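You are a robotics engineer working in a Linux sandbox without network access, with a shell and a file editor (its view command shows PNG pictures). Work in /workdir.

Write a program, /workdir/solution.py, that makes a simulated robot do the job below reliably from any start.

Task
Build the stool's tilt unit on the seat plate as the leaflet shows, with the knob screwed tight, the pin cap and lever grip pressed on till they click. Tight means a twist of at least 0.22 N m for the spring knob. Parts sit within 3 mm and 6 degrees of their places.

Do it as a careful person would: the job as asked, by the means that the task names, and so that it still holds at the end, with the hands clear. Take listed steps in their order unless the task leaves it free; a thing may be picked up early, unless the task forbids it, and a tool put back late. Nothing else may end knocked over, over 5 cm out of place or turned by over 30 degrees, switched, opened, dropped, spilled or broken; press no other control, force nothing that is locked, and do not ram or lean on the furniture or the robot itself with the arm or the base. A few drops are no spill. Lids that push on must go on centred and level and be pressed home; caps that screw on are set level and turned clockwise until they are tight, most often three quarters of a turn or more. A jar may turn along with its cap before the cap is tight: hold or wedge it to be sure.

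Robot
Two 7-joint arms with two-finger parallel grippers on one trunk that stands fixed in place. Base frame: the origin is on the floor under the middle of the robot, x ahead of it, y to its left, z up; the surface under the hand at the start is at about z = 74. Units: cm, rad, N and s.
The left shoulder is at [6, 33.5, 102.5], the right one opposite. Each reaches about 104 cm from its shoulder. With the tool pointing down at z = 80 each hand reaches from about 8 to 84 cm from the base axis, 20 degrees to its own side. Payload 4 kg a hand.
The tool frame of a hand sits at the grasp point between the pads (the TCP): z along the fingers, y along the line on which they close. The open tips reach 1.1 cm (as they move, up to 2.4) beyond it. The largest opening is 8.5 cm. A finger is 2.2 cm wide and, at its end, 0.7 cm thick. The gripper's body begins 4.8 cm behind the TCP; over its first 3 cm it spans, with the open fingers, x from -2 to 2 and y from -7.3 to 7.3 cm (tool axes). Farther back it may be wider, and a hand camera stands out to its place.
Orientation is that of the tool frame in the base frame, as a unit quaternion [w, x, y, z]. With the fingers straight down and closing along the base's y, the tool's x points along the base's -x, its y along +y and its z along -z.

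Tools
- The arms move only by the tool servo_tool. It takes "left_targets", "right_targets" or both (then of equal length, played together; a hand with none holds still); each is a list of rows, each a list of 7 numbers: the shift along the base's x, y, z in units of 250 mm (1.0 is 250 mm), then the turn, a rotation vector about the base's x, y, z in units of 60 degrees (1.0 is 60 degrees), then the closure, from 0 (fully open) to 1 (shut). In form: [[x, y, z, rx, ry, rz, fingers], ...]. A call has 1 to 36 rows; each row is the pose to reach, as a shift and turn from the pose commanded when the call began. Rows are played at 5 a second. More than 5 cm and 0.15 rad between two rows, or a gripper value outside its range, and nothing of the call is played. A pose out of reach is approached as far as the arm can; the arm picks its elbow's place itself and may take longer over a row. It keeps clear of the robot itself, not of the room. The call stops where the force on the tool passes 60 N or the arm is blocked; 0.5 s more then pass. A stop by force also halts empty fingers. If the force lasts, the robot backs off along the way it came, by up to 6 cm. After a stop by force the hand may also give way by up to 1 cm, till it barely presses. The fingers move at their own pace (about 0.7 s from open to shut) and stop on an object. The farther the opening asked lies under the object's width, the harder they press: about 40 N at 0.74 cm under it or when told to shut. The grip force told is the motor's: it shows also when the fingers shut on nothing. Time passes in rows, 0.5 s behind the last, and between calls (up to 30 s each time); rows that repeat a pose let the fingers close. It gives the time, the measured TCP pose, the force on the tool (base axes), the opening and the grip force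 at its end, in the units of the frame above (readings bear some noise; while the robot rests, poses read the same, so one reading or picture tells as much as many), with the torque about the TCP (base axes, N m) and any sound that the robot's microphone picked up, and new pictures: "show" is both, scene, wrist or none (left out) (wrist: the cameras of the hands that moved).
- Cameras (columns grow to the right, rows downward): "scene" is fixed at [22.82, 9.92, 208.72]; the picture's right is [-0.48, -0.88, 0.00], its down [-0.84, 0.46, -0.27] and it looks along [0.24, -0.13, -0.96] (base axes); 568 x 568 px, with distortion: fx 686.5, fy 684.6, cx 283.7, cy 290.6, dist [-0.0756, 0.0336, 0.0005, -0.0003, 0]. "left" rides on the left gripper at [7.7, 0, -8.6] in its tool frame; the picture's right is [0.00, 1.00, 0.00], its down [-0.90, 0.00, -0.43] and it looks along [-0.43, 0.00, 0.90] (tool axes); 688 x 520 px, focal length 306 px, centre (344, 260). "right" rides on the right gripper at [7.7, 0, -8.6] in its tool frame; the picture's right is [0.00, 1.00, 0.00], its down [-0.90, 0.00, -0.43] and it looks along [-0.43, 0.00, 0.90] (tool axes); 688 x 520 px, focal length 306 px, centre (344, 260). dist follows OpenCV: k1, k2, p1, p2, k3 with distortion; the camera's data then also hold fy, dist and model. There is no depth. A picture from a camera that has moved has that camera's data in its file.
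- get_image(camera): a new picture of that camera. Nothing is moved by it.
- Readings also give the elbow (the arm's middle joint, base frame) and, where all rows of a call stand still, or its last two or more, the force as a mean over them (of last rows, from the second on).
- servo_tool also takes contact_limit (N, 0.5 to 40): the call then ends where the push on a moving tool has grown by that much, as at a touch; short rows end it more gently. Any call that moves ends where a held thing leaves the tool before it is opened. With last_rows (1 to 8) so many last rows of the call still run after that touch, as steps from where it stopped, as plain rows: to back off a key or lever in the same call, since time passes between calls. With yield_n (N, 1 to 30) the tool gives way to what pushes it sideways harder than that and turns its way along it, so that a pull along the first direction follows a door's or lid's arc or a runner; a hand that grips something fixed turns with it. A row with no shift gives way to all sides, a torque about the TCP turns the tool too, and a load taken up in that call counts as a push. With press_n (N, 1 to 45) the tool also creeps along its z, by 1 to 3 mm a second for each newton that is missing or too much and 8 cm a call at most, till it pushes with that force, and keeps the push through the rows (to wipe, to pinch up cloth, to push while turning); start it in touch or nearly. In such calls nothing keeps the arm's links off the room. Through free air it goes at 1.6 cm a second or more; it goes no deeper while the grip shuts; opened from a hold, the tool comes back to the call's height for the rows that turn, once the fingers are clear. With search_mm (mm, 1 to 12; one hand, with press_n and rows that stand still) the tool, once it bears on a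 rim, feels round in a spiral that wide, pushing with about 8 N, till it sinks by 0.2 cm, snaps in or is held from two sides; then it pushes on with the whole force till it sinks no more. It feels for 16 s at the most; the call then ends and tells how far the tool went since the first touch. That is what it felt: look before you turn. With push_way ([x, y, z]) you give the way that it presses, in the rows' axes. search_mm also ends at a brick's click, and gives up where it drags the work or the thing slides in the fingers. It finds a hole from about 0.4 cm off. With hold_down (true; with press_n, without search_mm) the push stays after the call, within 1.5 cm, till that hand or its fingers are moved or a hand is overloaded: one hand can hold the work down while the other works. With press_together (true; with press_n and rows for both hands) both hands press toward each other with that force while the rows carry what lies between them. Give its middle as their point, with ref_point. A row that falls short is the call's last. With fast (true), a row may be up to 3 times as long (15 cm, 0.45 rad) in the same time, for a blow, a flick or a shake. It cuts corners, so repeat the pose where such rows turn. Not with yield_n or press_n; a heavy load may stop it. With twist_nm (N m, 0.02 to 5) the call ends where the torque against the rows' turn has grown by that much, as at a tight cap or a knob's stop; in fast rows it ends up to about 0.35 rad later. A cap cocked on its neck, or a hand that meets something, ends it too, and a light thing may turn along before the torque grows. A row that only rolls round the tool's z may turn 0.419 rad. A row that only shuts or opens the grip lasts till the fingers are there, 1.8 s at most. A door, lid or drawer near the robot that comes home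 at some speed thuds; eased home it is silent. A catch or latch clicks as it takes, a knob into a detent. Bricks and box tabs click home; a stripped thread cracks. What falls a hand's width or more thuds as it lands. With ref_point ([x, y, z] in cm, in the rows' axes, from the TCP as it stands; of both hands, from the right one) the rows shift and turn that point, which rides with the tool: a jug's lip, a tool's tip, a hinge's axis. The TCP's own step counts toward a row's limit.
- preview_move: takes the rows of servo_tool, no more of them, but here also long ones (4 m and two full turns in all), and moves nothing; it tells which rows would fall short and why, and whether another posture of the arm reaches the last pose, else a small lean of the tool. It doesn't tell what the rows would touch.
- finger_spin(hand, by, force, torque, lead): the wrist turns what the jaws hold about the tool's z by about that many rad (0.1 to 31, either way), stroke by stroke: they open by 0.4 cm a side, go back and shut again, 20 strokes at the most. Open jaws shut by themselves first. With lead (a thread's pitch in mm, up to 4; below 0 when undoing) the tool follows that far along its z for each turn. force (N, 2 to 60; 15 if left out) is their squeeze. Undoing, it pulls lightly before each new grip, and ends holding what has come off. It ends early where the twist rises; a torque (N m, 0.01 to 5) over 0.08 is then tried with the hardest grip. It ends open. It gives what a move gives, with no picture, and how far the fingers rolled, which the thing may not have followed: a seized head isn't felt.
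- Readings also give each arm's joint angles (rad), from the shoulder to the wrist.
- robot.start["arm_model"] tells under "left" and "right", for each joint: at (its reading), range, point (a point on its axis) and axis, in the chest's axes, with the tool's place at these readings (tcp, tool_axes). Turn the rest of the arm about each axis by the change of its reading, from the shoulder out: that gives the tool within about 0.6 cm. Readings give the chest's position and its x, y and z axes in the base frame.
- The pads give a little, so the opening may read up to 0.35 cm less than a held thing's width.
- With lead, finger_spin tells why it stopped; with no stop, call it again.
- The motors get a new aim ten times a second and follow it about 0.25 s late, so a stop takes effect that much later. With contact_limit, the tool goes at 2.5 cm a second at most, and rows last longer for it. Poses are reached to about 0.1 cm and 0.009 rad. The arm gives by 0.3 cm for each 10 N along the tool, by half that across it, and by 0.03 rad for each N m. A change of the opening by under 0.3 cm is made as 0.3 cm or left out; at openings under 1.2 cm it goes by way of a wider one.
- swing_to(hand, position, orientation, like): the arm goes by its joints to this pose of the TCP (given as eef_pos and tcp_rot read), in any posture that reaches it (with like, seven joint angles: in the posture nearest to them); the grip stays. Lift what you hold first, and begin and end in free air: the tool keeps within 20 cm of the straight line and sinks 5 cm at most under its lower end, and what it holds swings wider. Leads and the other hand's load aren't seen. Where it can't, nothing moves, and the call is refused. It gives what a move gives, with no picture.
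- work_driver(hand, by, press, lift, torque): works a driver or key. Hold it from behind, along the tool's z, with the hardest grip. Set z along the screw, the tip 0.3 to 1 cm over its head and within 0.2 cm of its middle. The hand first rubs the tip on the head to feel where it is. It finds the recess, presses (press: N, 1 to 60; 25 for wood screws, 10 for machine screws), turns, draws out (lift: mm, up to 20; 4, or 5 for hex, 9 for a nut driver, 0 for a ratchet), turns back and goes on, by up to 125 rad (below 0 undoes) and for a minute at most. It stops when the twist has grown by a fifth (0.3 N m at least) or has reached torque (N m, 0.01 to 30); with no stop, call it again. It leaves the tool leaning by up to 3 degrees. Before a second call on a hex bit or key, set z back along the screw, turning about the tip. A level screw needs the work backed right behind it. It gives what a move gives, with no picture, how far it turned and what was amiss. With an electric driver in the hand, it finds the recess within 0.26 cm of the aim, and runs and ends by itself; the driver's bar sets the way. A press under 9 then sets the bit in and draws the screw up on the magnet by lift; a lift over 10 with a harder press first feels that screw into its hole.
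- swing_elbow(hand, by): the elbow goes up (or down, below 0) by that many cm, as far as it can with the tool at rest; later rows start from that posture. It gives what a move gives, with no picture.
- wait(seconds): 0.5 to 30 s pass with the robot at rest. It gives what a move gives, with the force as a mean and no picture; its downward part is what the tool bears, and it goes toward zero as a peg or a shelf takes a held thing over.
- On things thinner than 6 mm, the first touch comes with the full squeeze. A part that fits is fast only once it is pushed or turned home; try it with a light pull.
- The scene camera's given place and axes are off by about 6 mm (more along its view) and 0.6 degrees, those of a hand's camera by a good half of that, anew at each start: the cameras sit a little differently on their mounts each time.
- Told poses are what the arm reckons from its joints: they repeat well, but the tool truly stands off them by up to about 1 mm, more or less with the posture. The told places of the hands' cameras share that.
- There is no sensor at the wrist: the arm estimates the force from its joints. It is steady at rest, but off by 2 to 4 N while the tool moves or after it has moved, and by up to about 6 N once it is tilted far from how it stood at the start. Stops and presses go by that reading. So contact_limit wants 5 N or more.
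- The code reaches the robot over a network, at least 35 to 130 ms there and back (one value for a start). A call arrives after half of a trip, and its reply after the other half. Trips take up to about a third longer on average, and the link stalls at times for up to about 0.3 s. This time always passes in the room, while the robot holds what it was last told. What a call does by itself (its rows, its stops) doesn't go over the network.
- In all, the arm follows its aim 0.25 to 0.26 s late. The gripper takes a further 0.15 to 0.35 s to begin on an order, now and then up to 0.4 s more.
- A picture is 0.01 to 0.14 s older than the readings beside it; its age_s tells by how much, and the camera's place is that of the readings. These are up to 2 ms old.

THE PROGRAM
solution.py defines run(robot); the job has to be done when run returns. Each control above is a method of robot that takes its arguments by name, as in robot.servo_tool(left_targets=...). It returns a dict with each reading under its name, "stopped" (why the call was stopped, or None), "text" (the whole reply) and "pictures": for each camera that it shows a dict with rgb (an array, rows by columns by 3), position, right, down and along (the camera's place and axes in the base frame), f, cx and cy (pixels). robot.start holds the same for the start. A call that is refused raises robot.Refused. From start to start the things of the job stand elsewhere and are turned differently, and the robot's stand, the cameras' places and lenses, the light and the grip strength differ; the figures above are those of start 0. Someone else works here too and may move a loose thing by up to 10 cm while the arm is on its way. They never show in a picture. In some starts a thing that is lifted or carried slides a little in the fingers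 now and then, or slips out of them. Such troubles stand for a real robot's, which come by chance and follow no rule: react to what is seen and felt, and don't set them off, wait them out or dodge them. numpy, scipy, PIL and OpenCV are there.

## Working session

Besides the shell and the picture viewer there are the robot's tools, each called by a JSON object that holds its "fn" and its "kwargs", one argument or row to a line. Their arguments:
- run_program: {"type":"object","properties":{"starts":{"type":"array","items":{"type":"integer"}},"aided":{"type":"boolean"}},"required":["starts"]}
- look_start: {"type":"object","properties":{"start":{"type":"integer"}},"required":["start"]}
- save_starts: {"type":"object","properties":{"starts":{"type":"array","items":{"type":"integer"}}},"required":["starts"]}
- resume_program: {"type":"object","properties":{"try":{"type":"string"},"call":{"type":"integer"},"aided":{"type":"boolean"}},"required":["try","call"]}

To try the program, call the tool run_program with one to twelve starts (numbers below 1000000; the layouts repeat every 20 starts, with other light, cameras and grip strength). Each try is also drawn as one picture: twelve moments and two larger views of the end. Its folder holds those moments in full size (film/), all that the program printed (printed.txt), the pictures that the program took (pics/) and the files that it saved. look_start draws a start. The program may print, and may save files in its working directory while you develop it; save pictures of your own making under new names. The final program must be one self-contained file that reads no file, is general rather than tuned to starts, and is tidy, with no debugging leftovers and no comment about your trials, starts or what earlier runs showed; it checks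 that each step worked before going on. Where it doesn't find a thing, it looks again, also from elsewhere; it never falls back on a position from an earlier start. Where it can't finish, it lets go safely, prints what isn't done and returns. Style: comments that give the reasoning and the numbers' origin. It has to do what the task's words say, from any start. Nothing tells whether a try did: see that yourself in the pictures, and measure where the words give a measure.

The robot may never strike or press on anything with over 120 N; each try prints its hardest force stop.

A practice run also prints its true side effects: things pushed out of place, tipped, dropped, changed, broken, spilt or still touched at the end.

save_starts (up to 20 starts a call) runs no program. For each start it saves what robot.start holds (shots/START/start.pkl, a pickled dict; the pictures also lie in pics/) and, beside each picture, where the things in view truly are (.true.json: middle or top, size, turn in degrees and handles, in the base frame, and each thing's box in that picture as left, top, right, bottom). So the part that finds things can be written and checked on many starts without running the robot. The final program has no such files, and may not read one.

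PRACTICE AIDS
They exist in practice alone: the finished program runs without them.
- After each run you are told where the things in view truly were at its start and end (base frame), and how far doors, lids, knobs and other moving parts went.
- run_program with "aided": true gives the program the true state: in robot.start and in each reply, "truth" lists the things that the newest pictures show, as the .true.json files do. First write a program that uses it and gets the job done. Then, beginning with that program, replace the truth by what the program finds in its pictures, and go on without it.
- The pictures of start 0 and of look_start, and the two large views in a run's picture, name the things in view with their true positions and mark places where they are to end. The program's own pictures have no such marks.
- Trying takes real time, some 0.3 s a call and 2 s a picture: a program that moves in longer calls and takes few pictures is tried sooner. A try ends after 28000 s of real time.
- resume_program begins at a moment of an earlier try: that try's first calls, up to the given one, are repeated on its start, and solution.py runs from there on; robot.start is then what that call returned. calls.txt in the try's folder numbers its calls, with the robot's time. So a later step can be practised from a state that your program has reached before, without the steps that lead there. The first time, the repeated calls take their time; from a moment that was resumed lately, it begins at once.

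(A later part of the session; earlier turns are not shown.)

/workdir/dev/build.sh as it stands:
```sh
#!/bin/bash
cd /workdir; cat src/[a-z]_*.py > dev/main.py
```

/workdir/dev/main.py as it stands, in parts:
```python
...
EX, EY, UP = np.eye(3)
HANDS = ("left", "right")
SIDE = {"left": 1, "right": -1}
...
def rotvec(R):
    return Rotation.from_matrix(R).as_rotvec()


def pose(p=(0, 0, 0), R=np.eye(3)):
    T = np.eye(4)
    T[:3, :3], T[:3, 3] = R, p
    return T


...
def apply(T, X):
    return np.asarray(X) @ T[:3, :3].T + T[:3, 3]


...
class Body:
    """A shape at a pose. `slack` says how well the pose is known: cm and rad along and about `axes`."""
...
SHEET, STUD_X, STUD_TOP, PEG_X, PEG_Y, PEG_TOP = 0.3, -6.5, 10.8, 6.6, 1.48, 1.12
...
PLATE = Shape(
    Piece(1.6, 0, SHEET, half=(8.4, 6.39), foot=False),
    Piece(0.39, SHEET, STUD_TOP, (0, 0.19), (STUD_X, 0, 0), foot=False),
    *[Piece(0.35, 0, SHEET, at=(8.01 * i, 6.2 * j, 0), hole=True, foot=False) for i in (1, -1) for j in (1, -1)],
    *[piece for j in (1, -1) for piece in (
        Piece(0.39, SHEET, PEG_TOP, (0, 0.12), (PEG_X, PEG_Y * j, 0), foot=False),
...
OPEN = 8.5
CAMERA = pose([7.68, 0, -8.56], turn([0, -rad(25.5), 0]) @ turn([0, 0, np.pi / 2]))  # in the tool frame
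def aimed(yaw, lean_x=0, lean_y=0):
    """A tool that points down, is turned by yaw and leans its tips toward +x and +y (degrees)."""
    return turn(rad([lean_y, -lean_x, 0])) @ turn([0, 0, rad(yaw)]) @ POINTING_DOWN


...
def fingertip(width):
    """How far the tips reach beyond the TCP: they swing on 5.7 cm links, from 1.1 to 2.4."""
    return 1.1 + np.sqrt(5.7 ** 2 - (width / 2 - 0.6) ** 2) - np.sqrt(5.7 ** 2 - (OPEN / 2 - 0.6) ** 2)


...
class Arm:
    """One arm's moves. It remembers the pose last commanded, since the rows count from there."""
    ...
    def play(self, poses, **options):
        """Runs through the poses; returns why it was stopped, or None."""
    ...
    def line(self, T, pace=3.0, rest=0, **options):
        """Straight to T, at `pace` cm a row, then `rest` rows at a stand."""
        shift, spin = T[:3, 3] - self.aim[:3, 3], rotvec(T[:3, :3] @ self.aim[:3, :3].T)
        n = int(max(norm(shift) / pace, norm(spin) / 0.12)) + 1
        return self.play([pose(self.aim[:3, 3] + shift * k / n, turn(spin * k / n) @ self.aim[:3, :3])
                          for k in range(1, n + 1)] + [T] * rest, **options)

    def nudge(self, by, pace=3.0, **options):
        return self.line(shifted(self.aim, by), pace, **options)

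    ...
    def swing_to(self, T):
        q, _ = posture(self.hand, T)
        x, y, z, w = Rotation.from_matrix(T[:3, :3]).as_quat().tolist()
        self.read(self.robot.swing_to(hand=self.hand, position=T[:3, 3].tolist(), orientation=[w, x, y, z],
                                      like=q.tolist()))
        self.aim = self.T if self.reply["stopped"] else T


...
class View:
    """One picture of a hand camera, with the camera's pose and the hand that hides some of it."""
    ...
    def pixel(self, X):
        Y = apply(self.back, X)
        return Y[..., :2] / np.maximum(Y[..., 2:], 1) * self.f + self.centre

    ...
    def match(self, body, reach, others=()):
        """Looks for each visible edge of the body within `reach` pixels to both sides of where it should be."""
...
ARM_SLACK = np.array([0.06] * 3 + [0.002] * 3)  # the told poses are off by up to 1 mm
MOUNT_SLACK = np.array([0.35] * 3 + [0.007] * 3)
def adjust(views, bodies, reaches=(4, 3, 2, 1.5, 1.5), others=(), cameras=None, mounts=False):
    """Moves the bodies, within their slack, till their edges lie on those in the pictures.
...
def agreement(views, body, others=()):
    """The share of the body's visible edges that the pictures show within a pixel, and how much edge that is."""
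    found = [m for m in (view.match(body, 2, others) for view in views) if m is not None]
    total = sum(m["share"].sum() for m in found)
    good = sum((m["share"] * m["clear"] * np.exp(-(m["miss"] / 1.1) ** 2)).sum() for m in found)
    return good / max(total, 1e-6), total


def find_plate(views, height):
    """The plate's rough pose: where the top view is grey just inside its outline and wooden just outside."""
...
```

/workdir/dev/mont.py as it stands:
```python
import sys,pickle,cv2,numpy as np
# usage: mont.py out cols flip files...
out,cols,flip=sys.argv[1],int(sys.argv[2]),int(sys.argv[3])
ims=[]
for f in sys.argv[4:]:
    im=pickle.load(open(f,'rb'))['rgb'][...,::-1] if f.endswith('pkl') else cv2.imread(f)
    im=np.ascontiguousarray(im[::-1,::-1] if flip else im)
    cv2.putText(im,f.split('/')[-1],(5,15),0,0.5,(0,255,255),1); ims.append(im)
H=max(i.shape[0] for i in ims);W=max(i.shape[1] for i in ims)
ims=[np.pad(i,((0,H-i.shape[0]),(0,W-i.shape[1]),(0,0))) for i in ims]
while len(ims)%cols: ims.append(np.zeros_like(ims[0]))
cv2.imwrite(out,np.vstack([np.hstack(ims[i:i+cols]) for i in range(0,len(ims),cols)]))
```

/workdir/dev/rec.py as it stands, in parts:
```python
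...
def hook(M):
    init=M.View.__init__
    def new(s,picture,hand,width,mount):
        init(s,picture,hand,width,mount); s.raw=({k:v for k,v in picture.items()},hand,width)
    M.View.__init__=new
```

```bash
cd /workdir; ls runs/009_start4 runs/009_start4/pics runs/005_start0 runs/007_start6 pics | head -150; cat runs/009_start4/printed.txt | head -60; python -c "
import pickle
d=pickle.load(open('runs/009_start4/survey.pkl','rb'))
for t in d[1] or []: print(t)
" | head -30
```

```text
pics:
a.png
all_scene.png
b.png
c.png

runs/005_start0:
cal_left_0.pkl
cal_left_1.pkl
cal_left_2.pkl
cal_left_3.pkl
cal_left_4.pkl
cal_left_5.pkl
cal_left_6.pkl
cal_left_7.pkl
cal_left_8.pkl
cal_left_9.pkl
cal_right_0.pkl
cal_right_1.pkl
cal_right_2.pkl
cal_right_3.pkl
cal_right_4.pkl
cal_right_5.pkl
cal_right_6.pkl
cal_right_7.pkl
cal_right_8.pkl
cal_right_9.pkl
calls.txt
film
film.png
fing_left_0.2.pkl
fing_left_0.4.pkl
fing_left_0.5.pkl
fing_left_0.6.pkl
fing_left_0.7.pkl
fing_left_0.8.pkl
fing_left_0.9.pkl
fing_left_0.pkl
fing_left_1.pkl
fing_right_0.2.pkl
fing_right_0.4.pkl
fing_right_0.5.pkl
fing_right_0.6.pkl
fing_right_0.7.pkl
fing_right_0.8.pkl
fing_right_0.9.pkl
fing_right_0.pkl
fing_right_1.pkl
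pics
printed.txt
side_0_0.6.pkl
side_0_0.pkl
side_0_1.pkl
side_90_0.6.pkl
side_90_0.pkl
side_90_1.pkl
solution.py

runs/007_start6:
cal_left_0.pkl
cal_left_1.pkl
cal_left_2.pkl
cal_left_3.pkl
cal_left_4.pkl
cal_left_5.pkl
cal_left_6.pkl
cal_left_7.pkl
cal_right_0.pkl
cal_right_1.pkl
cal_right_2.pkl
cal_right_3.pkl
cal_right_4.pkl
cal_right_5.pkl
cal_right_6.pkl
cal_right_7.pkl
calls.txt
cap_0.pkl
cap_1.pkl
cap_2.pkl
disc_0.pkl
disc_1.pkl
disc_2.pkl
film
film.png
grip_0.pkl
grip_1.pkl
grip_2.pkl
housing_0.pkl
housing_1.pkl
housing_2.pkl
knob_0.pkl
knob_1.pkl
knob_2.pkl
pics
pin_0.pkl
pin_1.pkl
pin_2.pkl
printed.txt
rod_0.pkl
rod_1.pkl
rod_2.pkl
seat_0.pkl
seat_1.pkl
seat_2.pkl
sleeve_0.pkl
sleeve_1.pkl
sleeve_2.pkl
solution.py
spring_0.pkl
spring_1.pkl
spring_2.pkl
stop_0.pkl
stop_1.pkl
stop_2.pkl

runs/009_start4:
calls.txt
film
film.png
log.txt
pics
printed.txt
solution.py
survey.pkl

runs/009_start4/pics:
000_left.json
000_left.png
000_right.json
000_right.png
000_scene.json
000_scene.png
007_left.json
007_left.png
010_left.json
010_left.png
014_left.json
014_left.png
018_left.json
018_left.png
022_left.json
022_left.png
050_right.json
050_right.png
053_right.json
053_right.png
057_right.json
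057_right.png
061_right.json
061_right.png
plate [64.789 -3.595 74.804] (np.float64(0.8055816092881348), np.float64(234.20106673061727))
0.0025942875955907115
0.0025942875955907115
0.0025942875955907115
0.0025942875955907115
before [58.838  1.963 78.486] [58.87  2.04 78.45] [ 1.1  0.9 -1.6]
0 stopped in row 10 (left hand): the force on the tool changed by as much as was asked; the commanded pose now lies on the row's line, as far along as the tool got 0.0 74.9697372628862 [0.2 0.3 0. ]
    74.9697372628862 [ 0.4  0.2 -0.9]
before [58.838  1.963 78.504] [58.8   2.   78.47] [ 0.5  0.3 -1.1]
2 stopped in row 10 (left hand): the force on the tool changed by as much as was asked; the commanded pose now lies on the row's line, as far along as the tool got 2.0 74.98212276086176 [ 1.3  0.2 -0.4]
    74.98212276086176 [ 1.4  0.  -1.1]
before [58.839  1.963 78.344] [58.81  2.04 78.35] [ 0.5  0.1 -1.9]
4 stopped in row 9 (left hand): the force on the tool changed by as much as was asked; the commanded pose now lies on the row's line, as far along as the tool got 4.0 74.97267443777703 [ 0.8  0.4 -0.5]
    74.97267443777703 [ 0.8  0.3 -1.2]
0.0025942875955907115
0.0025942875955907115
0.0025942875955907115
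0.0025942875955907115
before [58.735 -9.036 78.492] [58.78 -9.1  78.44] [ 1.3  1.2 -0.6]
0 stopped in row 7 (right hand): the force on the tool changed by as much as was asked; the commanded pose now lies on the row's line, as far along as the tool got 0.0 74.9997372628862 [ 0.7 -0.2  0.8]
    74.98973726288621 [0.2 0.  0.3]
before [58.735 -9.036 78.51 ] [58.77 -9.04 78.55] [0.  1.9 0.2]
2 stopped in row 9 (right hand): the force on the tool changed by as much as was asked; the commanded pose now lies on the row's line, as far along as the tool got 2.0 75.01212276086176 [-0.4  1.3  2. ]
    75.01212276086176 [0.2 1.6 1.3]
before [58.735 -9.036 78.349] [58.69 -9.09 78.36] [-0.8  0.  -0.3]
4 stopped in row 9 (right hand): the force on the tool changed by as much as was asked; the commanded pose now lies on the row's line, as far along as the tool got 4.0 75.00267443777703 [-0.6  1.4  1.8]
    75.01267443777704 [-0.4  1.6  0.8]
[64.73  -3.683 74.675] [0.014 0.015 0.004] [np.float64(0.79), np.float64(0.82), np.float64(0.75), np.float64(0.84), np.float64(0.67), np.float64(0.72), np.float64(0.91), np.float64(0.78)]
[-0.136 -0.131 -0.009  0.008  0.007 -0.008]
[ 0.048  0.039  0.041  0.004 -0.002 -0.005]
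[[-0.007  0.013  0.019 -0.     0.001  0.001]
 [-0.012  0.001 -0.036 -0.001  0.001  0.   ]
 [ 0.008 -0.013  0.021  0.     0.    -0.   ]
 [ 0.007 -0.005 -0.004  0.002 -0.002 -0.001]
 [ 0.011  0.008 -0.001 -0.    -0.001 -0.   ]
 [-0.009 -0.024 -0.012 -0.002 -0.001 -0.001]
 [ 0.009  0.005 -0.01  -0.    -0.     0.   ]
 [-0.01   0.012  0.024  0.003  0.002  0.001]]
{'name': 'rubber stop', 'centre': [43.2, -7.3, 74.5], 'size': [2.0, 2.0, 1.0], 'yaw': -43.0, 'tilt': 180, 'foot_top_z': [74.0, 75.0]}
{'name': 'rubber stop', 'centre': [49.5, 16.0, 75.4], 'size': [2.0, 2.0, 1.0], 'yaw': -38.0, 'tilt': 0, 'foot_top_z': [74.9, 75.9]}
{'name': 'rubber stop', 'centre': [77.5, 28.4, 75.0], 'size': [2.0, 2.0, 1.0], 'yaw': -5.0, 'tilt': 90, 'foot_top_z': [73.7, 76.2]}
{'name': 'rocker housing', 'centre': [60.2, 21.3, 76.4], 'size': [5.2, 17.0, 3.0], 'yaw': -90.0, 'tilt': 0, 'foot_top_z': [74.9, 77.9]}
{'name': 'pivot pin', 'centre': [75.6, 17.7, 76.8], 'size': [1.8, 1.8, 8.6], 'yaw': 0.0, 'tilt': 90, 'foot_top_z': [75.8, 77.8]}
{'name': 'lift sleeve', 'centre': [80.7, -26.9, 76.9], 'size': [3.4, 3.4, 4.0], 'yaw': -116.0, 'tilt': 0, 'foot_top_z': [74.9, 78.9]}
{'name': 'spring seat', 'centre': [70.3, -25.3, 75.6], 'size': [3.8, 3.8, 1.4], 'yaw': 53.0, 'tilt': 0, 'foot_top_z': [74.9, 76.3]}
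{'name': 'coil spring', 'centre': [83.6, -38.0, 75.5], 'size': [3.1, 3.1, 4.0], 'yaw': -170.0, 'tilt': 90, 'foot_top_z': [73.6, 77.4]}
{'name': 'spring disc', 'centre': [78.2, -19.7, 76.0], 'size': [3.6, 3.6, 0.3], 'yaw': -90.0, 'tilt': 0, 'foot_top_z': [75.9, 76.2]}
{'name': 'lever rod', 'centre': [50.7, -23.7, 76.8], 'size': [1.3, 1.3, 14.0], 'yaw': -180.0, 'tilt': 90, 'foot_top_z': [76.0, 77.6]}
{'name': 'pin cap', 'centre': [56.1, -28.9, 76.8], 'size': [1.8, 1.8, 1.6], 'yaw': 0.0, 'tilt': 90, 'foot_top_z': [75.8, 77.8]}
{'name': 'spring knob', 'centre': [75.2, -32.2, 76.2], 'size': [4.6, 4.6, 2.6], 'yaw': -36.0, 'tilt': 0, 'foot_top_z': [74.9, 77.5]}
{'name': 'lever grip', 'centre': [56.1, -19.6, 76.8], 'size': [1.8, 1.8, 4.2], 'yaw': 0.0, 'tilt': 90, 'foot_top_z': [75.8, 77.8]}
{'name': 'orange t-shirt', 'centre': [66.8, -53.4, 76.4], 'corners': [[47.3, -59.8, 74.6], [74.8, -63.8, 76.1], [87.1, -53.5, 75.7], [61.2, -38.9, 77.1]], 'top_z': 81.6, 'own_corners': [[48.0, -53.8, 74.2], [64.3, -50.7, 74.1], [56.7, -44.9, 74.1], [66.2, -65.3, 76.5]], 'lies_open': 0.21, 'neck': [66.2, -49.4, 78.8]}
```

View /workdir/start0/pics/000_scene.png

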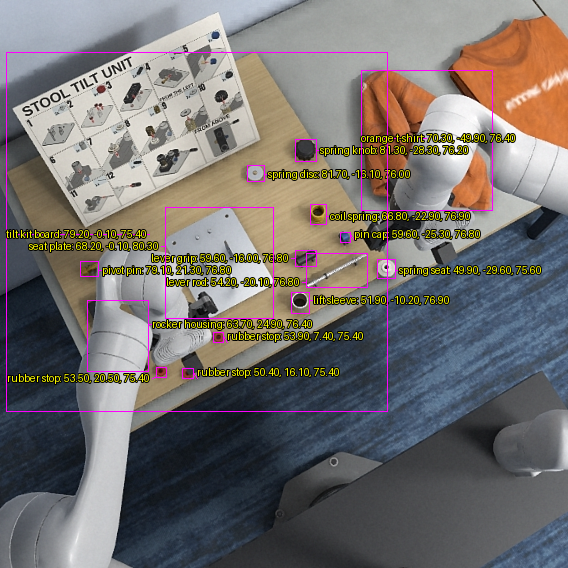

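```bash
cd /workdir; python dev/mont.py pics/a.png 3 1 runs/009_start4/pics/{007,010,014,018,022}_left.png runs/009_start4/pics/{050,053,057,061}_right.png; python - <<'E'
import pickle
d=pickle.load(open('shots/0/start.pkl','rb'))
print(d.keys())
print(d['text'][:3000] if 'text' in d else '')
E
cat shots/0/pics/000_scene.true.json | head -80
```

```text
dict_keys(['stopped', 'text', 't', 'left_eef_pos', 'left_tcp_rot', 'left_wrist_force', 'left_moment', 'left_gripper_width', 'left_grasp_force', 'left_joint angles', 'left_elbow', 'right_eef_pos', 'right_tcp_rot', 'right_wrist_force', 'right_moment', 'right_gripper_width', 'right_grasp_force', 'right_joint angles', 'right_elbow', 'chest position', 'chest axes', 'pictures', 'arm_model'])
t: 0.0
left_eef_pos: [52.78, 13.33, 99.29]
left_tcp_rot: [0.001, -0.001, 1.0, 0.0]
left_wrist_force: [0.0, 0.0, 0.0]
left_moment: [0.0, 0.0, 0.0]
left_gripper_width: 8.5
left_grasp_force: 0.0
left_joint angles: [0.028, 0.597, -0.651, 1.332, 0.36, 1.33, 2.461]
left_elbow: [29.3, 33.01, 137.49]
right_eef_pos: [47.73, -25.94, 106.89]
right_tcp_rot: [0.001, -0.001, 1.0, 0.0]
right_wrist_force: [0.0, 0.0, 0.0]
right_moment: [0.0, 0.0, 0.0]
right_gripper_width: 8.5
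right_grasp_force: 0.0
right_joint angles: [-0.588, 0.546, -1.271, 1.438, 0.52, 1.531, 2.485]
right_elbow: [23.2, -45.6, 138.79]
chest position: [-0.01, -0.01, 102.48]
chest axes: [[1.0, 0.0, 0.0], [0.0, 1.0, 0.0], [0.0, 0.0, 1.0]]
{"time_s": 0.0, "things": [{"name": "rubber stop", "centre": [53.5, 20.5, 75.4], "size": [2.0, 2.0, 1.0], "yaw": 138.0, "tilt": 0, "foot_top_z": [74.9, 75.9], "box": [156, 367, 166, 377]}, {"name": "rubber stop", "centre": [50.4, 16.1, 75.4], "size": [2.0, 2.0, 1.0], "yaw": -109.0, "tilt": 0, "foot_top_z": [74.9, 75.9], "box": [182, 368, 193, 378]}, {"name": "rubber stop", "centre": [53.9, 7.4, 75.4], "size": [2.0, 2.0, 1.0], "yaw": 81.0, "tilt": 0, "foot_top_z": [74.9, 75.9], "box": [213, 332, 223, 342]}, {"name": "rocker housing", "centre": [63.7, 24.9, 76.4], "size": [5.2, 17.0, 3.0], "yaw": -90.0, "tilt": 0, "foot_top_z": [74.9, 77.9], "box": [87, 300, 148, 371]}, {"name": "pivot pin", "centre": [79.1, 21.3, 76.8], "size": [1.8, 1.8, 8.6], "yaw": 0.0, "tilt": 90, "foot_top_z": [75.8, 77.8], "box": [80, 261, 98, 276]}, {"name": "lift sleeve", "centre": [51.9, -10.2, 76.9], "size": [3.4, 3.4, 4.0], "yaw": -55.0, "tilt": 0, "foot_top_z": [74.9, 78.9], "box": [291, 292, 309, 313]}, {"name": "spring seat", "centre": [49.9, -29.6, 75.6], "size": [3.8, 3.8, 1.4], "yaw": -66.0, "tilt": 0, "foot_top_z": [74.9, 76.3], "box": [377, 259, 395, 278]}, {"name": "coil spring", "centre": [66.8, -22.9, 76.9], "size": [3.1, 3.1, 4.0], "yaw": 150.0, "tilt": 0, "foot_top_z": [74.9, 78.9], "box": [310, 204, 326, 224]}, {"name": "spring disc", "centre": [81.7, -16.1, 76.0], "size": [3.6, 3.6, 0.3], "yaw": -90.0, "tilt": 0, "foot_top_z": [75.9, 76.2], "box": [247, 165, 264, 181]}, {"name": "lever rod", "centre": [54.2, -20.1, 76.8], "size": [1.3, 1.3, 14.0], "yaw":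 -180.0, "tilt": 90, "foot_top_z": [76.0, 77.6], "box": [306, 253, 367, 287]}, {"name": "pin cap", "centre": [59.6, -25.3, 76.8], "size": [1.8, 1.8, 1.6], "yaw": 0.0, "tilt": 90, "foot_top_z": [75.8, 77.8], "box": [340, 232, 350, 242]}, {"name": "spring knob", "centre": [81.3, -28.3, 76.2], "size": [4.6, 4.6, 2.6], "yaw": -4.0, "tilt": 0, "foot_top_z": [74.9, 77.5], "box": [295, 139, 316, 161]}, {"name": "lever grip", "centre": [59.6, -16.0, 76.8], "size": [1.8, 1.8, 4.2], "yaw": 0.0, "tilt": 90, "foot_top_z": [75.8, 77.8], "box": [295, 250, 316, 266]}, {"name": "seat plate", "centre": [68.2, -0.1, 80.3], "size": [16.0, 20.0, 10.8], "yaw": -90.0, "tilt": 0, "foot_top_z": [74.9, 85.7], "box": [165, 207, 273, 318]}, {"name": "tilt kit board", "centre": [79.2, -0.1, 75.4], "size": [62.0, 60.0, 2.7], "yaw": -90.0, "tilt": 0, "foot_top_z": [74.0, 76.7], "box": [6, 52, 387, 411]}, {"name": "orange t-shirt", "centre": [70.3, -49.9, 76.4], "corners": [[50.8, -56.2, 74.6], [78.4, -60.3, 76.1], [90.6, -49.9, 75.7], [64.8, -35.4, 77.1]], "top_z": 81.6, "own_corners": [[51.5, -50.3, 74.2], [67.8, -47.2, 74.1], [60.3, -41.3, 74.1], [69.7, -61.8, 76.5]], "lies_open": 0.21, "neck": [69.7, -45.8, 78.8], "box": [361, 70, 492, 210]}]}
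```

View /workdir/pics/a.png

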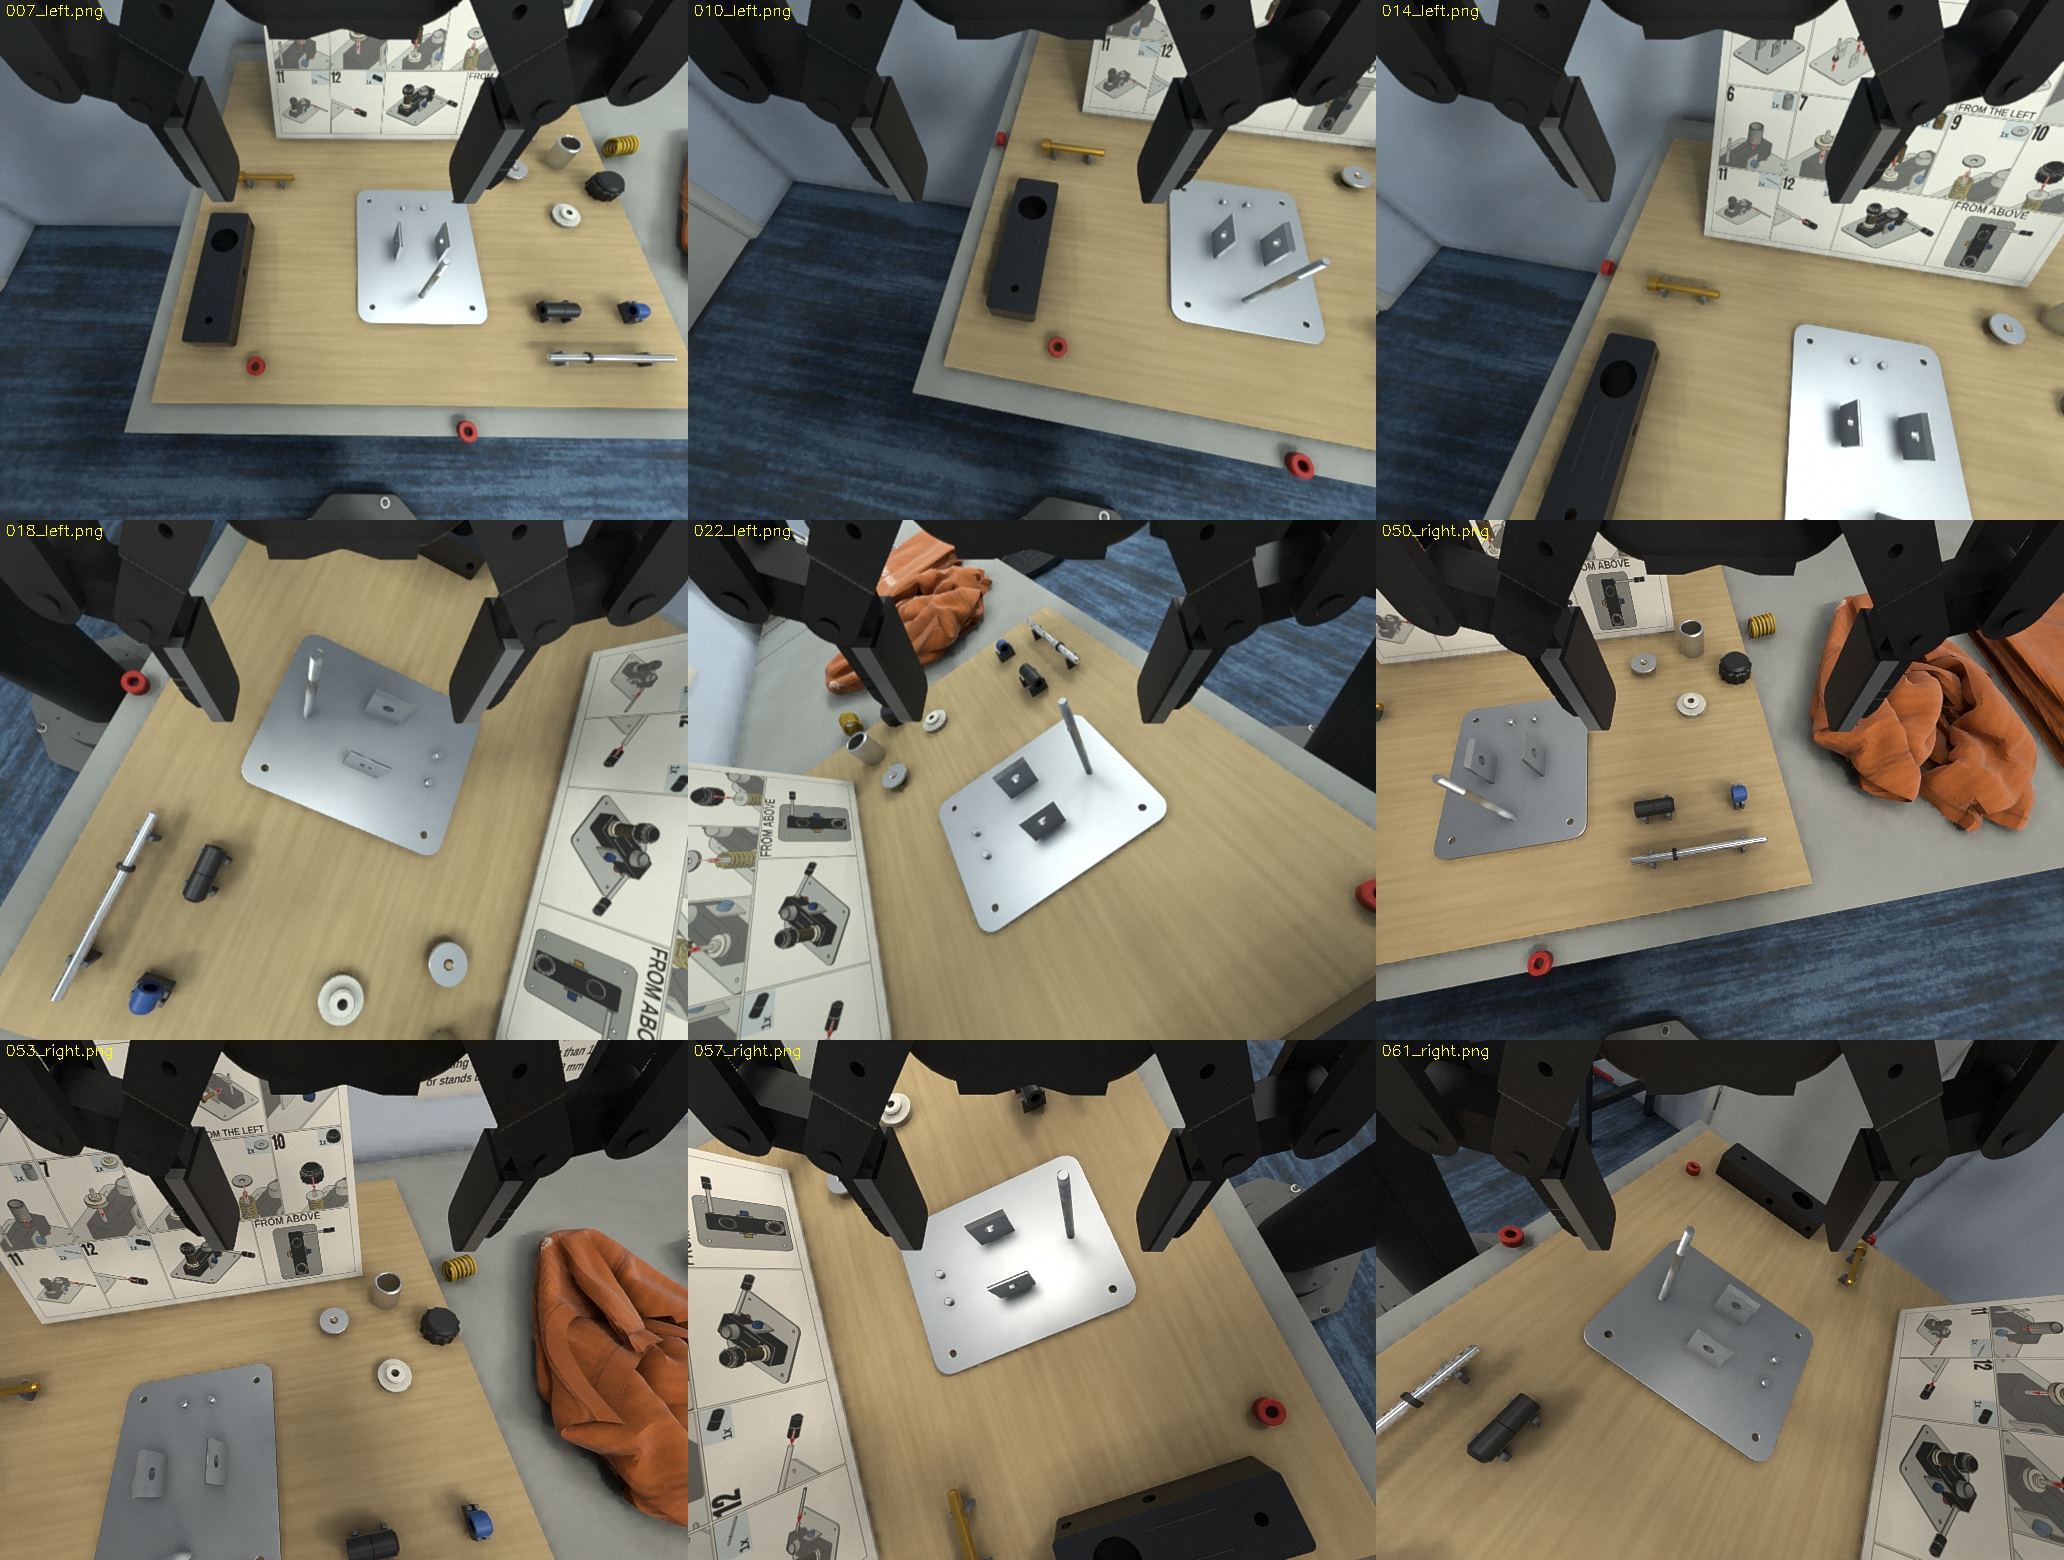

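```bash
cd /workdir
cat > src/e_job.py <<'E'


class Job:
    def __init__(self, robot):
        self.robot = robot
        self.arms = {hand: Arm(robot, hand) for hand in HANDS}

    def picture(self, arm):
        reply = self.robot.get_image(camera=arm.hand)
        return View(reply["pictures"][arm.hand], arm.hand, arm.width, arm.mount)

    def look(self, arm, eye, R):
        arm.swing_to(pose(eye - R @ CAMERA[:3, 3], R))
        arm.play([arm.aim] * 2)
        return self.picture(arm)

    def park(self, arm):
        arm.swing_to(pose([40, 42 * SIDE[arm.hand], 102], aimed(30 * SIDE[arm.hand])))

    def calibrate(self):
        self.views = views = []
        plate = None
        self.park(self.arms["right"])
        for arm in self.arms.values():
            s = SIDE[arm.hand]
            if plate is None:
                views.append(self.look(arm, np.array([46, 4, 112]), aimed(10)))
                plate = self.plate = Body(PLATE, find_plate(views, 74.9 + SHEET), (1, 1, 0.3, 0.002, 0.002, 0.05))
                adjust(views, [plate], (12, 8, 6, 4, 3, 2), cameras=MOUNT_SLACK)
            at = lambda x, y, z: apply(plate.T, [x, y * s, z])
            for eye, R in ((at(-20, 22, 32), aimed(10 * s, 0, 0)), (at(-3, 22, 32), aimed(10 * s, 8, 0)),
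                           (at(-4, -10, 28), aimed(110 * s, 15, -12 * s)), (at(-2, 16, 27), aimed(240 * s, 15, -15 * s)),
                           (at(-10, 16, 30), aimed(200 * s, 0, 0))):
                views.append(self.look(arm, eye, R))
            if arm.hand == "left":
                R = aimed(200 * s, 0, 0)
                arm.asked = 0
                arm.line(pose(at(-5, 6, 18), R))
                arm.line(pose(at(-5, 6, SHEET + fingertip(0) + 1.0), R), rest=2)
                stopped = arm.nudge(-2 * UP, 0.15, contact_limit=6)
                self.touch = arm.T[2, 3] - fingertip(0) - SHEET
                print(stopped, self.touch)
                arm.nudge(17 * UP)
                arm.asked = OPEN
                arm.nudge(1 * UP)
                self.park(arm)
        self.solve()

    def solve(self):
        views, plate = self.views, self.plate
        plate.T[2, 3], plate.slack[2] = self.touch, 0.005
        adjust(views, [plate], (14, 10, 8, 6, 4, 3, 2), cameras=MOUNT_SLACK)
        adjust(views, [plate], (2, 2, 1.5), cameras=ARM_SLACK, mounts=True)
        print(plate.T[:3, 3], np.degrees(rotvec(plate.T[:3, :3])), [float(round(agreement([v], plate)[0], 2)) for v in views])
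        for arm in self.arms.values():
            print(arm.mount)
        print(abs(np.array([v.error for v in views])).max(0).round(4))
E
cat > solution.py <<'E'
import sys,pickle; sys.path.insert(0,'/workdir/dev')
import main as M, rec
rec.hook(M)
def run(robot):
    r=rec.Rec(robot); j=M.Job(r); j.calibrate()
    pickle.dump(([v.raw for v in j.views],j.touch),open('survey.pkl','wb'))
E
dev/build.sh
```

```text
(no output)
```

{"fn": "run_program", "kwargs": {
  "starts": [23,28,35]
}}

```text
start 23: the program ran to its end; ended at 79 s after 40 calls; force stops 0; side effects: none; picture: runs/010_start23/film.png
truly, at the start (base frame, cm): rubber stop middle [44.5, 12.5, 74.5], turned 66.0 degrees; rubber stop middle [47.2, 1.2, 75.4], turned -62.0 degrees; rubber stop middle [44.6, 4.9, 75.0], turned -84.0 degrees; rocker housing middle [60.2, 21.3, 76.4], turned -90.0 degrees; pivot pin middle [75.6, 17.7, 76.8], turned 0.0 degrees; lift sleeve middle [63.2, -17.2, 76.9], turned -90.0 degrees; spring seat middle [67.9, -24.2, 75.6], turned 137.0 degrees; coil spring middle [48.8, -12.0, 76.9], turned 6.0 degrees; spring disc middle [78.2, -19.7, 76.0], turned -90.0 degrees; lever rod middle [50.7, -23.7, 76.8], turned -180.0 degrees; pin cap middle [56.1, -28.9, 76.8], turned 0.0 degrees; spring knob middle [82.8, -29.5, 76.2], turned 26.0 degrees; lever grip middle [56.1, -19.6, 76.8], turned 0.0 degrees; seat plate middle [64.7, -3.7, 80.3], turned -90.0 degrees; tilt kit board middle [75.7, -3.7, 75.4], turned -90.0 degrees
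truly, at the end (base frame, cm): rubber stop middle [44.5, 12.5, 74.5], turned 66.0 degrees; rubber stop middle [47.2, 1.2, 75.4], turned -62.0 degrees; rubber stop middle [44.6, 4.9, 75.0], turned -84.0 degrees; rocker housing middle [60.2, 21.3, 76.4], turned -90.0 degrees; pivot pin middle [75.6, 17.7, 76.8], turned 0.0 degrees; lift sleeve middle [63.2, -17.2, 76.9], turned -90.0 degrees; spring seat middle [67.9, -24.2, 75.6], turned 137.0 degrees; coil spring middle [48.8, -12.0, 76.9], turned 6.0 degrees; spring disc middle [78.2, -19.7, 76.0], turned -90.0 degrees; lever rod middle [50.7, -23.7, 76.8], turned -180.0 degrees; pin cap middle [56.1, -28.9, 76.8], turned 0.0 degrees; spring knob middle [82.8, -29.5, 76.2], turned 26.0 degrees; lever grip middle [56.1, -19.6, 76.8], turned 0.0 degrees; seat plate middle [64.7, -3.7, 80.3], turned -90.0 degrees; tilt kit board middle [75.7, -3.7, 75.4], turned -90.0 degrees
stopped in row 8 (left hand): the force on the tool changed by as much as was asked; the commanded pose now lies on the row's line, as far along as the tool got 74.9797372628862
[64.544 -3.688 74.978] [ 0.085  0.018 -0.188] [0.85, 0.82, 0.81, 0.77, 0.83, 0.78, 0.73, 0.79, 0.89, 0.82, 0.42]
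[-0.055  0.207 -0.809  0.002 -0.007  0.009]
[ 0.007  0.342  0.124 -0.004 -0.001 -0.003]
[0.141 0.17  0.236 0.005 0.003 0.006]

start 28: the program ran to its end; ended at 80 s after 40 calls; force stops 0; side effects: none; picture: runs/010_start28/film.png
truly, at the start (base frame, cm): rubber stop middle [51.8, 0.8, 75.4], turned 16.0 degrees; rubber stop middle [52.3, 26.8, 75.4], turned -55.0 degrees; rubber stop middle [77.4, 37.6, 75.4], turned 106.0 degrees; rocker housing middle [66.0, 30.8, 76.4], turned -33.0 degrees; pivot pin middle [79.1, 28.3, 76.8], turned 0.0 degrees; lift sleeve middle [66.7, -6.6, 76.9], turned -90.0 degrees; spring seat middle [57.5, -24.5, 75.5], turned -27.0 degrees; coil spring middle [66.3, -17.5, 76.9], turned -139.0 degrees; spring disc middle [81.7, -9.1, 76.0], turned -90.0 degrees; lever rod middle [54.2, -13.1, 76.8], turned -180.0 degrees; pin cap middle [59.6, -18.3, 76.8], turned 0.0 degrees; spring knob middle [89.1, -22.1, 76.2], turned 179.0 degrees; lever grip middle [59.6, -9.0, 76.8], turned 0.0 degrees; orange t-shirt middle [70.3, -42.8, 76.4], its own corners (two of the hem, then the upper outer ends) [[51.5, -43.2, 74.2], [67.8, -40.1, 74.1], [60.3, -34.2, 74.1], [69.7, -54.7, 76.5]], the middle of its top edge [69.7, -38.8, 78.8], 21% lying open; seat plate middle [68.2, 6.9, 80.3], turned -90.0 degrees
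truly, at the end (base frame, cm): rubber stop middle [51.8, 0.8, 75.4], turned 16.0 degrees; rubber stop middle [52.3, 26.8, 75.4], turned -55.0 degrees; rubber stop middle [77.4, 37.6, 75.4], turned 106.0 degrees; rocker housing middle [66.0, 30.8, 76.4], turned -33.0 degrees; pivot pin middle [79.1, 28.3, 76.8], turned 0.0 degrees; lift sleeve middle [66.7, -6.6, 76.9], turned -90.0 degrees; spring seat middle [57.5, -24.5, 75.5], turned -27.0 degrees; coil spring middle [66.3, -17.5, 76.9], turned -139.0 degrees; spring disc middle [81.7, -9.1, 76.0], turned -90.0 degrees; lever rod middle [54.2, -13.1, 76.8], turned -180.0 degrees; pin cap middle [59.6, -18.3, 76.8], turned 0.0 degrees; spring knob middle [89.1, -22.1, 76.2], turned 179.0 degrees; lever grip middle [59.6, -9.0, 76.8], turned 0.0 degrees; seat plate middle [68.2, 6.9, 80.3], turned -90.0 degrees; tilt kit board middle [79.2, 6.9, 75.4], turned -90.0 degrees
stopped in row 11 (left hand): the force on the tool changed by as much as was asked; the commanded pose now lies on the row's line, as far along as the tool got 75.0197372628862
[68.17   6.944 75.019] [-0.089  0.026  0.024] [0.81, 0.81, 0.81, 0.79, 0.84, 0.73, 0.58, 0.66, 0.82, 0.74, 0.64]
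[ 0.015  0.31   0.302  0.002 -0.002  0.001]
[-0.089  0.096 -0.327  0.001 -0.005  0.004]
[0.129 0.088 0.115 0.003 0.004 0.002]

start 35: the program ran to its end; ended at 82 s after 40 calls; force stops 0; side effects: none; picture: runs/010_start35/film.png
truly, at the start (base frame, cm): rubber stop middle [50.6, 17.1, 75.4], turned -136.0 degrees; rubber stop middle [72.0, 38.6, 75.0], turned -137.0 degrees; rubber stop middle [50.0, 30.2, 75.4], turned -11.0 degrees; rocker housing middle [63.7, 31.9, 76.4], turned -90.0 degrees; pivot pin middle [79.1, 28.3, 76.8], turned 0.0 degrees; lift sleeve middle [51.5, -2.5, 76.9], turned 147.0 degrees; spring seat middle [64.8, -20.9, 75.6], turned -14.0 degrees; coil spring middle [80.7, -19.2, 76.9], turned -115.0 degrees; spring disc middle [81.7, -9.1, 76.0], turned -90.0 degrees; lever rod middle [54.2, -13.1, 76.8], turned -180.0 degrees; pin cap middle [59.6, -18.3, 76.8], turned 0.0 degrees; spring knob middle [89.4, -23.0, 76.2], turned 128.0 degrees; lever grip middle [59.6, -9.0, 76.8], turned 0.0 degrees; seat plate middle [68.2, 6.9, 80.3], turned -90.0 degrees; orange t-shirt middle [70.3, -42.8, 76.4], its own corners (two of the hem, then the upper outer ends) [[51.5, -43.2, 74.2], [67.8, -40.1, 74.1], [60.3, -34.2, 74.1], [69.7, -54.7, 76.5]], the middle of its top edge [69.7, -38.8, 78.8], 21% lying open; tilt kit board middle [79.2, 6.9, 75.4], turned -90.0 degrees
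truly, at the end (base frame, cm): rubber stop middle [50.6, 17.1, 75.4], turned -136.0 degrees; rubber stop middle [72.0, 38.6, 75.0], turned -137.0 degrees; rubber stop middle [50.0, 30.2, 75.4], turned -11.0 degrees; rocker housing middle [63.7, 31.9, 76.4], turned -90.0 degrees; pivot pin middle [79.1, 28.3, 76.8], turned 0.0 degrees; lift sleeve middle [51.5, -2.5, 76.9], turned 147.0 degrees; coil spring middle [80.7, -19.2, 76.9], turned -115.0 degrees; spring disc middle [81.7, -9.1, 76.0], turned -90.0 degrees; lever rod middle [54.2, -13.1, 76.8], turned -180.0 degrees; pin cap middle [59.6, -18.3, 76.8], turned 0.0 degrees; spring knob middle [89.4, -23.0, 76.2], turned 128.0 degrees; lever grip middle [59.6, -9.0, 76.8], turned 0.0 degrees; seat plate middle [68.2, 6.9, 80.3], turned -90.0 degrees; tilt kit board middle [79.2, 6.9, 75.4], turned -90.0 degrees
stopped in row 8 (left hand): the force on the tool changed by as much as was asked; the commanded pose now lies on the row's line, as far along as the tool got 74.9797372628862
[68.188  6.814 74.977] [-0.171  0.12  -0.131] [0.78, 0.81, 0.78, 0.74, 0.82, 0.53, 0.69, 0.76, 0.9, 0.78, 0.72]
[ 0.145  0.058 -0.892  0.004  0.002 -0.   ]
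[-0.076  0.326 -0.356 -0.001  0.001  0.004]
[0.099 0.186 0.077 0.004 0.003 0.005]
```

```bash
cd /workdir; cat > dev/tools.py <<'E'
import sys,pickle,cv2,numpy as np
sys.path.insert(0,'/workdir/dev')
import main as M
np.set_printoptions(suppress=True,linewidth=200,precision=3)
def overlay(view,bodies,centre=None,half=None,size=500,others=(),flip=True,draw=True):
    """crop round centre (3d) with half size (px); edges drawn"""
    if centre is None: centre=bodies[0].T[:3,3]
    c=view.pixel(np.array(centre,float))
    if half is None: half=1.25*bodies[0].shape.radius*view.f[0]/max(M.apply(view.back,centre)[2],3)
    s=size/(2*half)
    A=np.array([[s,0,size/2-s*c[0]],[0,s,size/2-s*c[1]]])
    im=cv2.warpAffine(view.rgb[...,::-1],A,(size,size),flags=cv2.INTER_CUBIC)
    for b in bodies if draw else ():
        m=view.match(b,2,[*bodies,*others])
        if m is None: continue
        for uv,cl,mi in zip(m['uv'],m['clear'],m['miss']):
            p=A@np.r_[uv,1]; good=cl*np.exp(-(mi/1.1)**2)
            cv2.circle(im,(int(p[0]*8),int(p[1]*8)),8,(0,255,0) if good>0.5 else (255,0,255),-1,cv2.LINE_AA,3)
    return np.ascontiguousarray(im[::-1,::-1]) if flip else im
def sheet(ims,cols,out='pics/a.png',labels=None):
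    ims=[i.copy() for i in ims]
    for k,l in enumerate(labels or []): cv2.putText(ims[k],str(l),(4,14),0,0.45,(0,255,255),1)
    H=max(i.shape[0] for i in ims);W=max(i.shape[1] for i in ims)
    ims=[np.pad(i,((0,H-i.shape[0]),(0,W-i.shape[1]),(0,0))) for i in ims]
    while len(ims)%cols: ims.append(np.zeros_like(ims[0]))
    cv2.imwrite(out,np.vstack([np.hstack(ims[i:i+cols]) for i in range(0,len(ims),cols)]))
E
cat > t6.py <<'E'
import sys; sys.path.insert(0,'dev')
from tools import *
from main import *
import time
for d in sys.argv[1:]:
    raws,touch=pickle.load(open(d+'/survey.pkl','rb'))
    mounts={h:np.zeros(6) for h in HANDS}
    views=[View(p,h,w,mounts[h]) for p,h,w in raws]
    print([(k,raws[0][0][k]) for k in raws[0][0] if k not in('rgb',)], raws[-1][0]['f'])
    plate=Body(PLATE, find_plate(views[:1], 74.9 + SHEET), (1, 1, 0.3, 0.002, 0.002, 0.05))
    adjust(views[:1], [plate], (12, 8, 6, 4, 3, 2), cameras=MOUNT_SLACK)
    plate.T[2, 3], plate.slack[2] = touch, 0.005
    t=time.time()
    adjust(views, [plate], (14, 10, 8, 6, 4, 3, 2), cameras=MOUNT_SLACK)
    print(np.array([np.r_[v.error[:3],v.error[3:]*30,agreement([v],plate)[0]] for v in views]))
    adjust(views, [plate], (2, 2, 1.5), cameras=ARM_SLACK, mounts=True)
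    print(time.time()-t,plate.T[:3,3],mounts)
    print(np.array([np.r_[v.error[:3],v.error[3:]*30,agreement([v],plate)[0]] for v in views]))
    sheet([overlay(v,[plate],size=480) for v in views],4)
E
python t6.py runs/010_start23
```

```text
[('position', array([ 45.95,   4.04, 111.98])), ('right', array([-0.168,  0.986, -0.002])), ('down', array([0.89 , 0.152, 0.43 ])), ('along', array([ 0.424,  0.071, -0.903])), ('f', 305.8), ('cx', 344.0), ('cy', 260.0), ('age_s', 0.04)] 305.8
[[-0.245  0.195 -0.917  0.042 -0.09   0.29   0.846]
 [-0.115  0.07  -0.761 -0.064 -0.195  0.225  0.823]
 [-0.204  0.039 -1.043 -0.19  -0.081  0.235  0.822]
 [ 0.136  0.105 -0.786  0.108 -0.366  0.145  0.767]
 [-0.091  0.327 -0.696  0.2   -0.123  0.323  0.828]
 [-0.005  0.297 -0.685  0.216 -0.271  0.199  0.779]
 [ 0.087  0.243  0.196 -0.249 -0.087 -0.207  0.73 ]
 [ 0.121  0.272  0.032 -0.318 -0.141 -0.222  0.789]
 [-0.039  0.452  0.199  0.007  0.106 -0.119  0.891]
 [ 0.016  0.638  0.298  0.13   0.001 -0.266  0.828]
 [-0.78  -0.475 -1.7   -1.393  1.173  0.157  0.359]]
0.9820501804351807 [64.544 -3.688 74.978] {'left': array([-0.055,  0.207, -0.809,  0.002, -0.007,  0.009]), 'right': array([ 0.007,  0.342,  0.124, -0.004, -0.001, -0.003])}
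[[-0.021  0.005 -0.056  0.003  0.021  0.022  0.848]
 [-0.031  0.012  0.009 -0.04   0.031  0.02   0.824]
 [-0.105  0.016 -0.11  -0.088  0.073  0.023  0.811]
 [ 0.109 -0.063  0.001  0.037 -0.036 -0.039  0.769]
 [ 0.026  0.034  0.087  0.046 -0.005  0.036  0.827]
 [ 0.02   0.001  0.045  0.048 -0.102 -0.038  0.783]
 [ 0.064 -0.037  0.035  0.01  -0.055 -0.07   0.732]
 [ 0.064 -0.032 -0.023 -0.04  -0.103 -0.06   0.785]
 [ 0.007  0.025  0.062  0.069  0.036  0.005  0.894]
 [ 0.005  0.17   0.165  0.103  0.032 -0.065  0.819]
 [-0.141 -0.116 -0.236 -0.153  0.088  0.183  0.418]]
```

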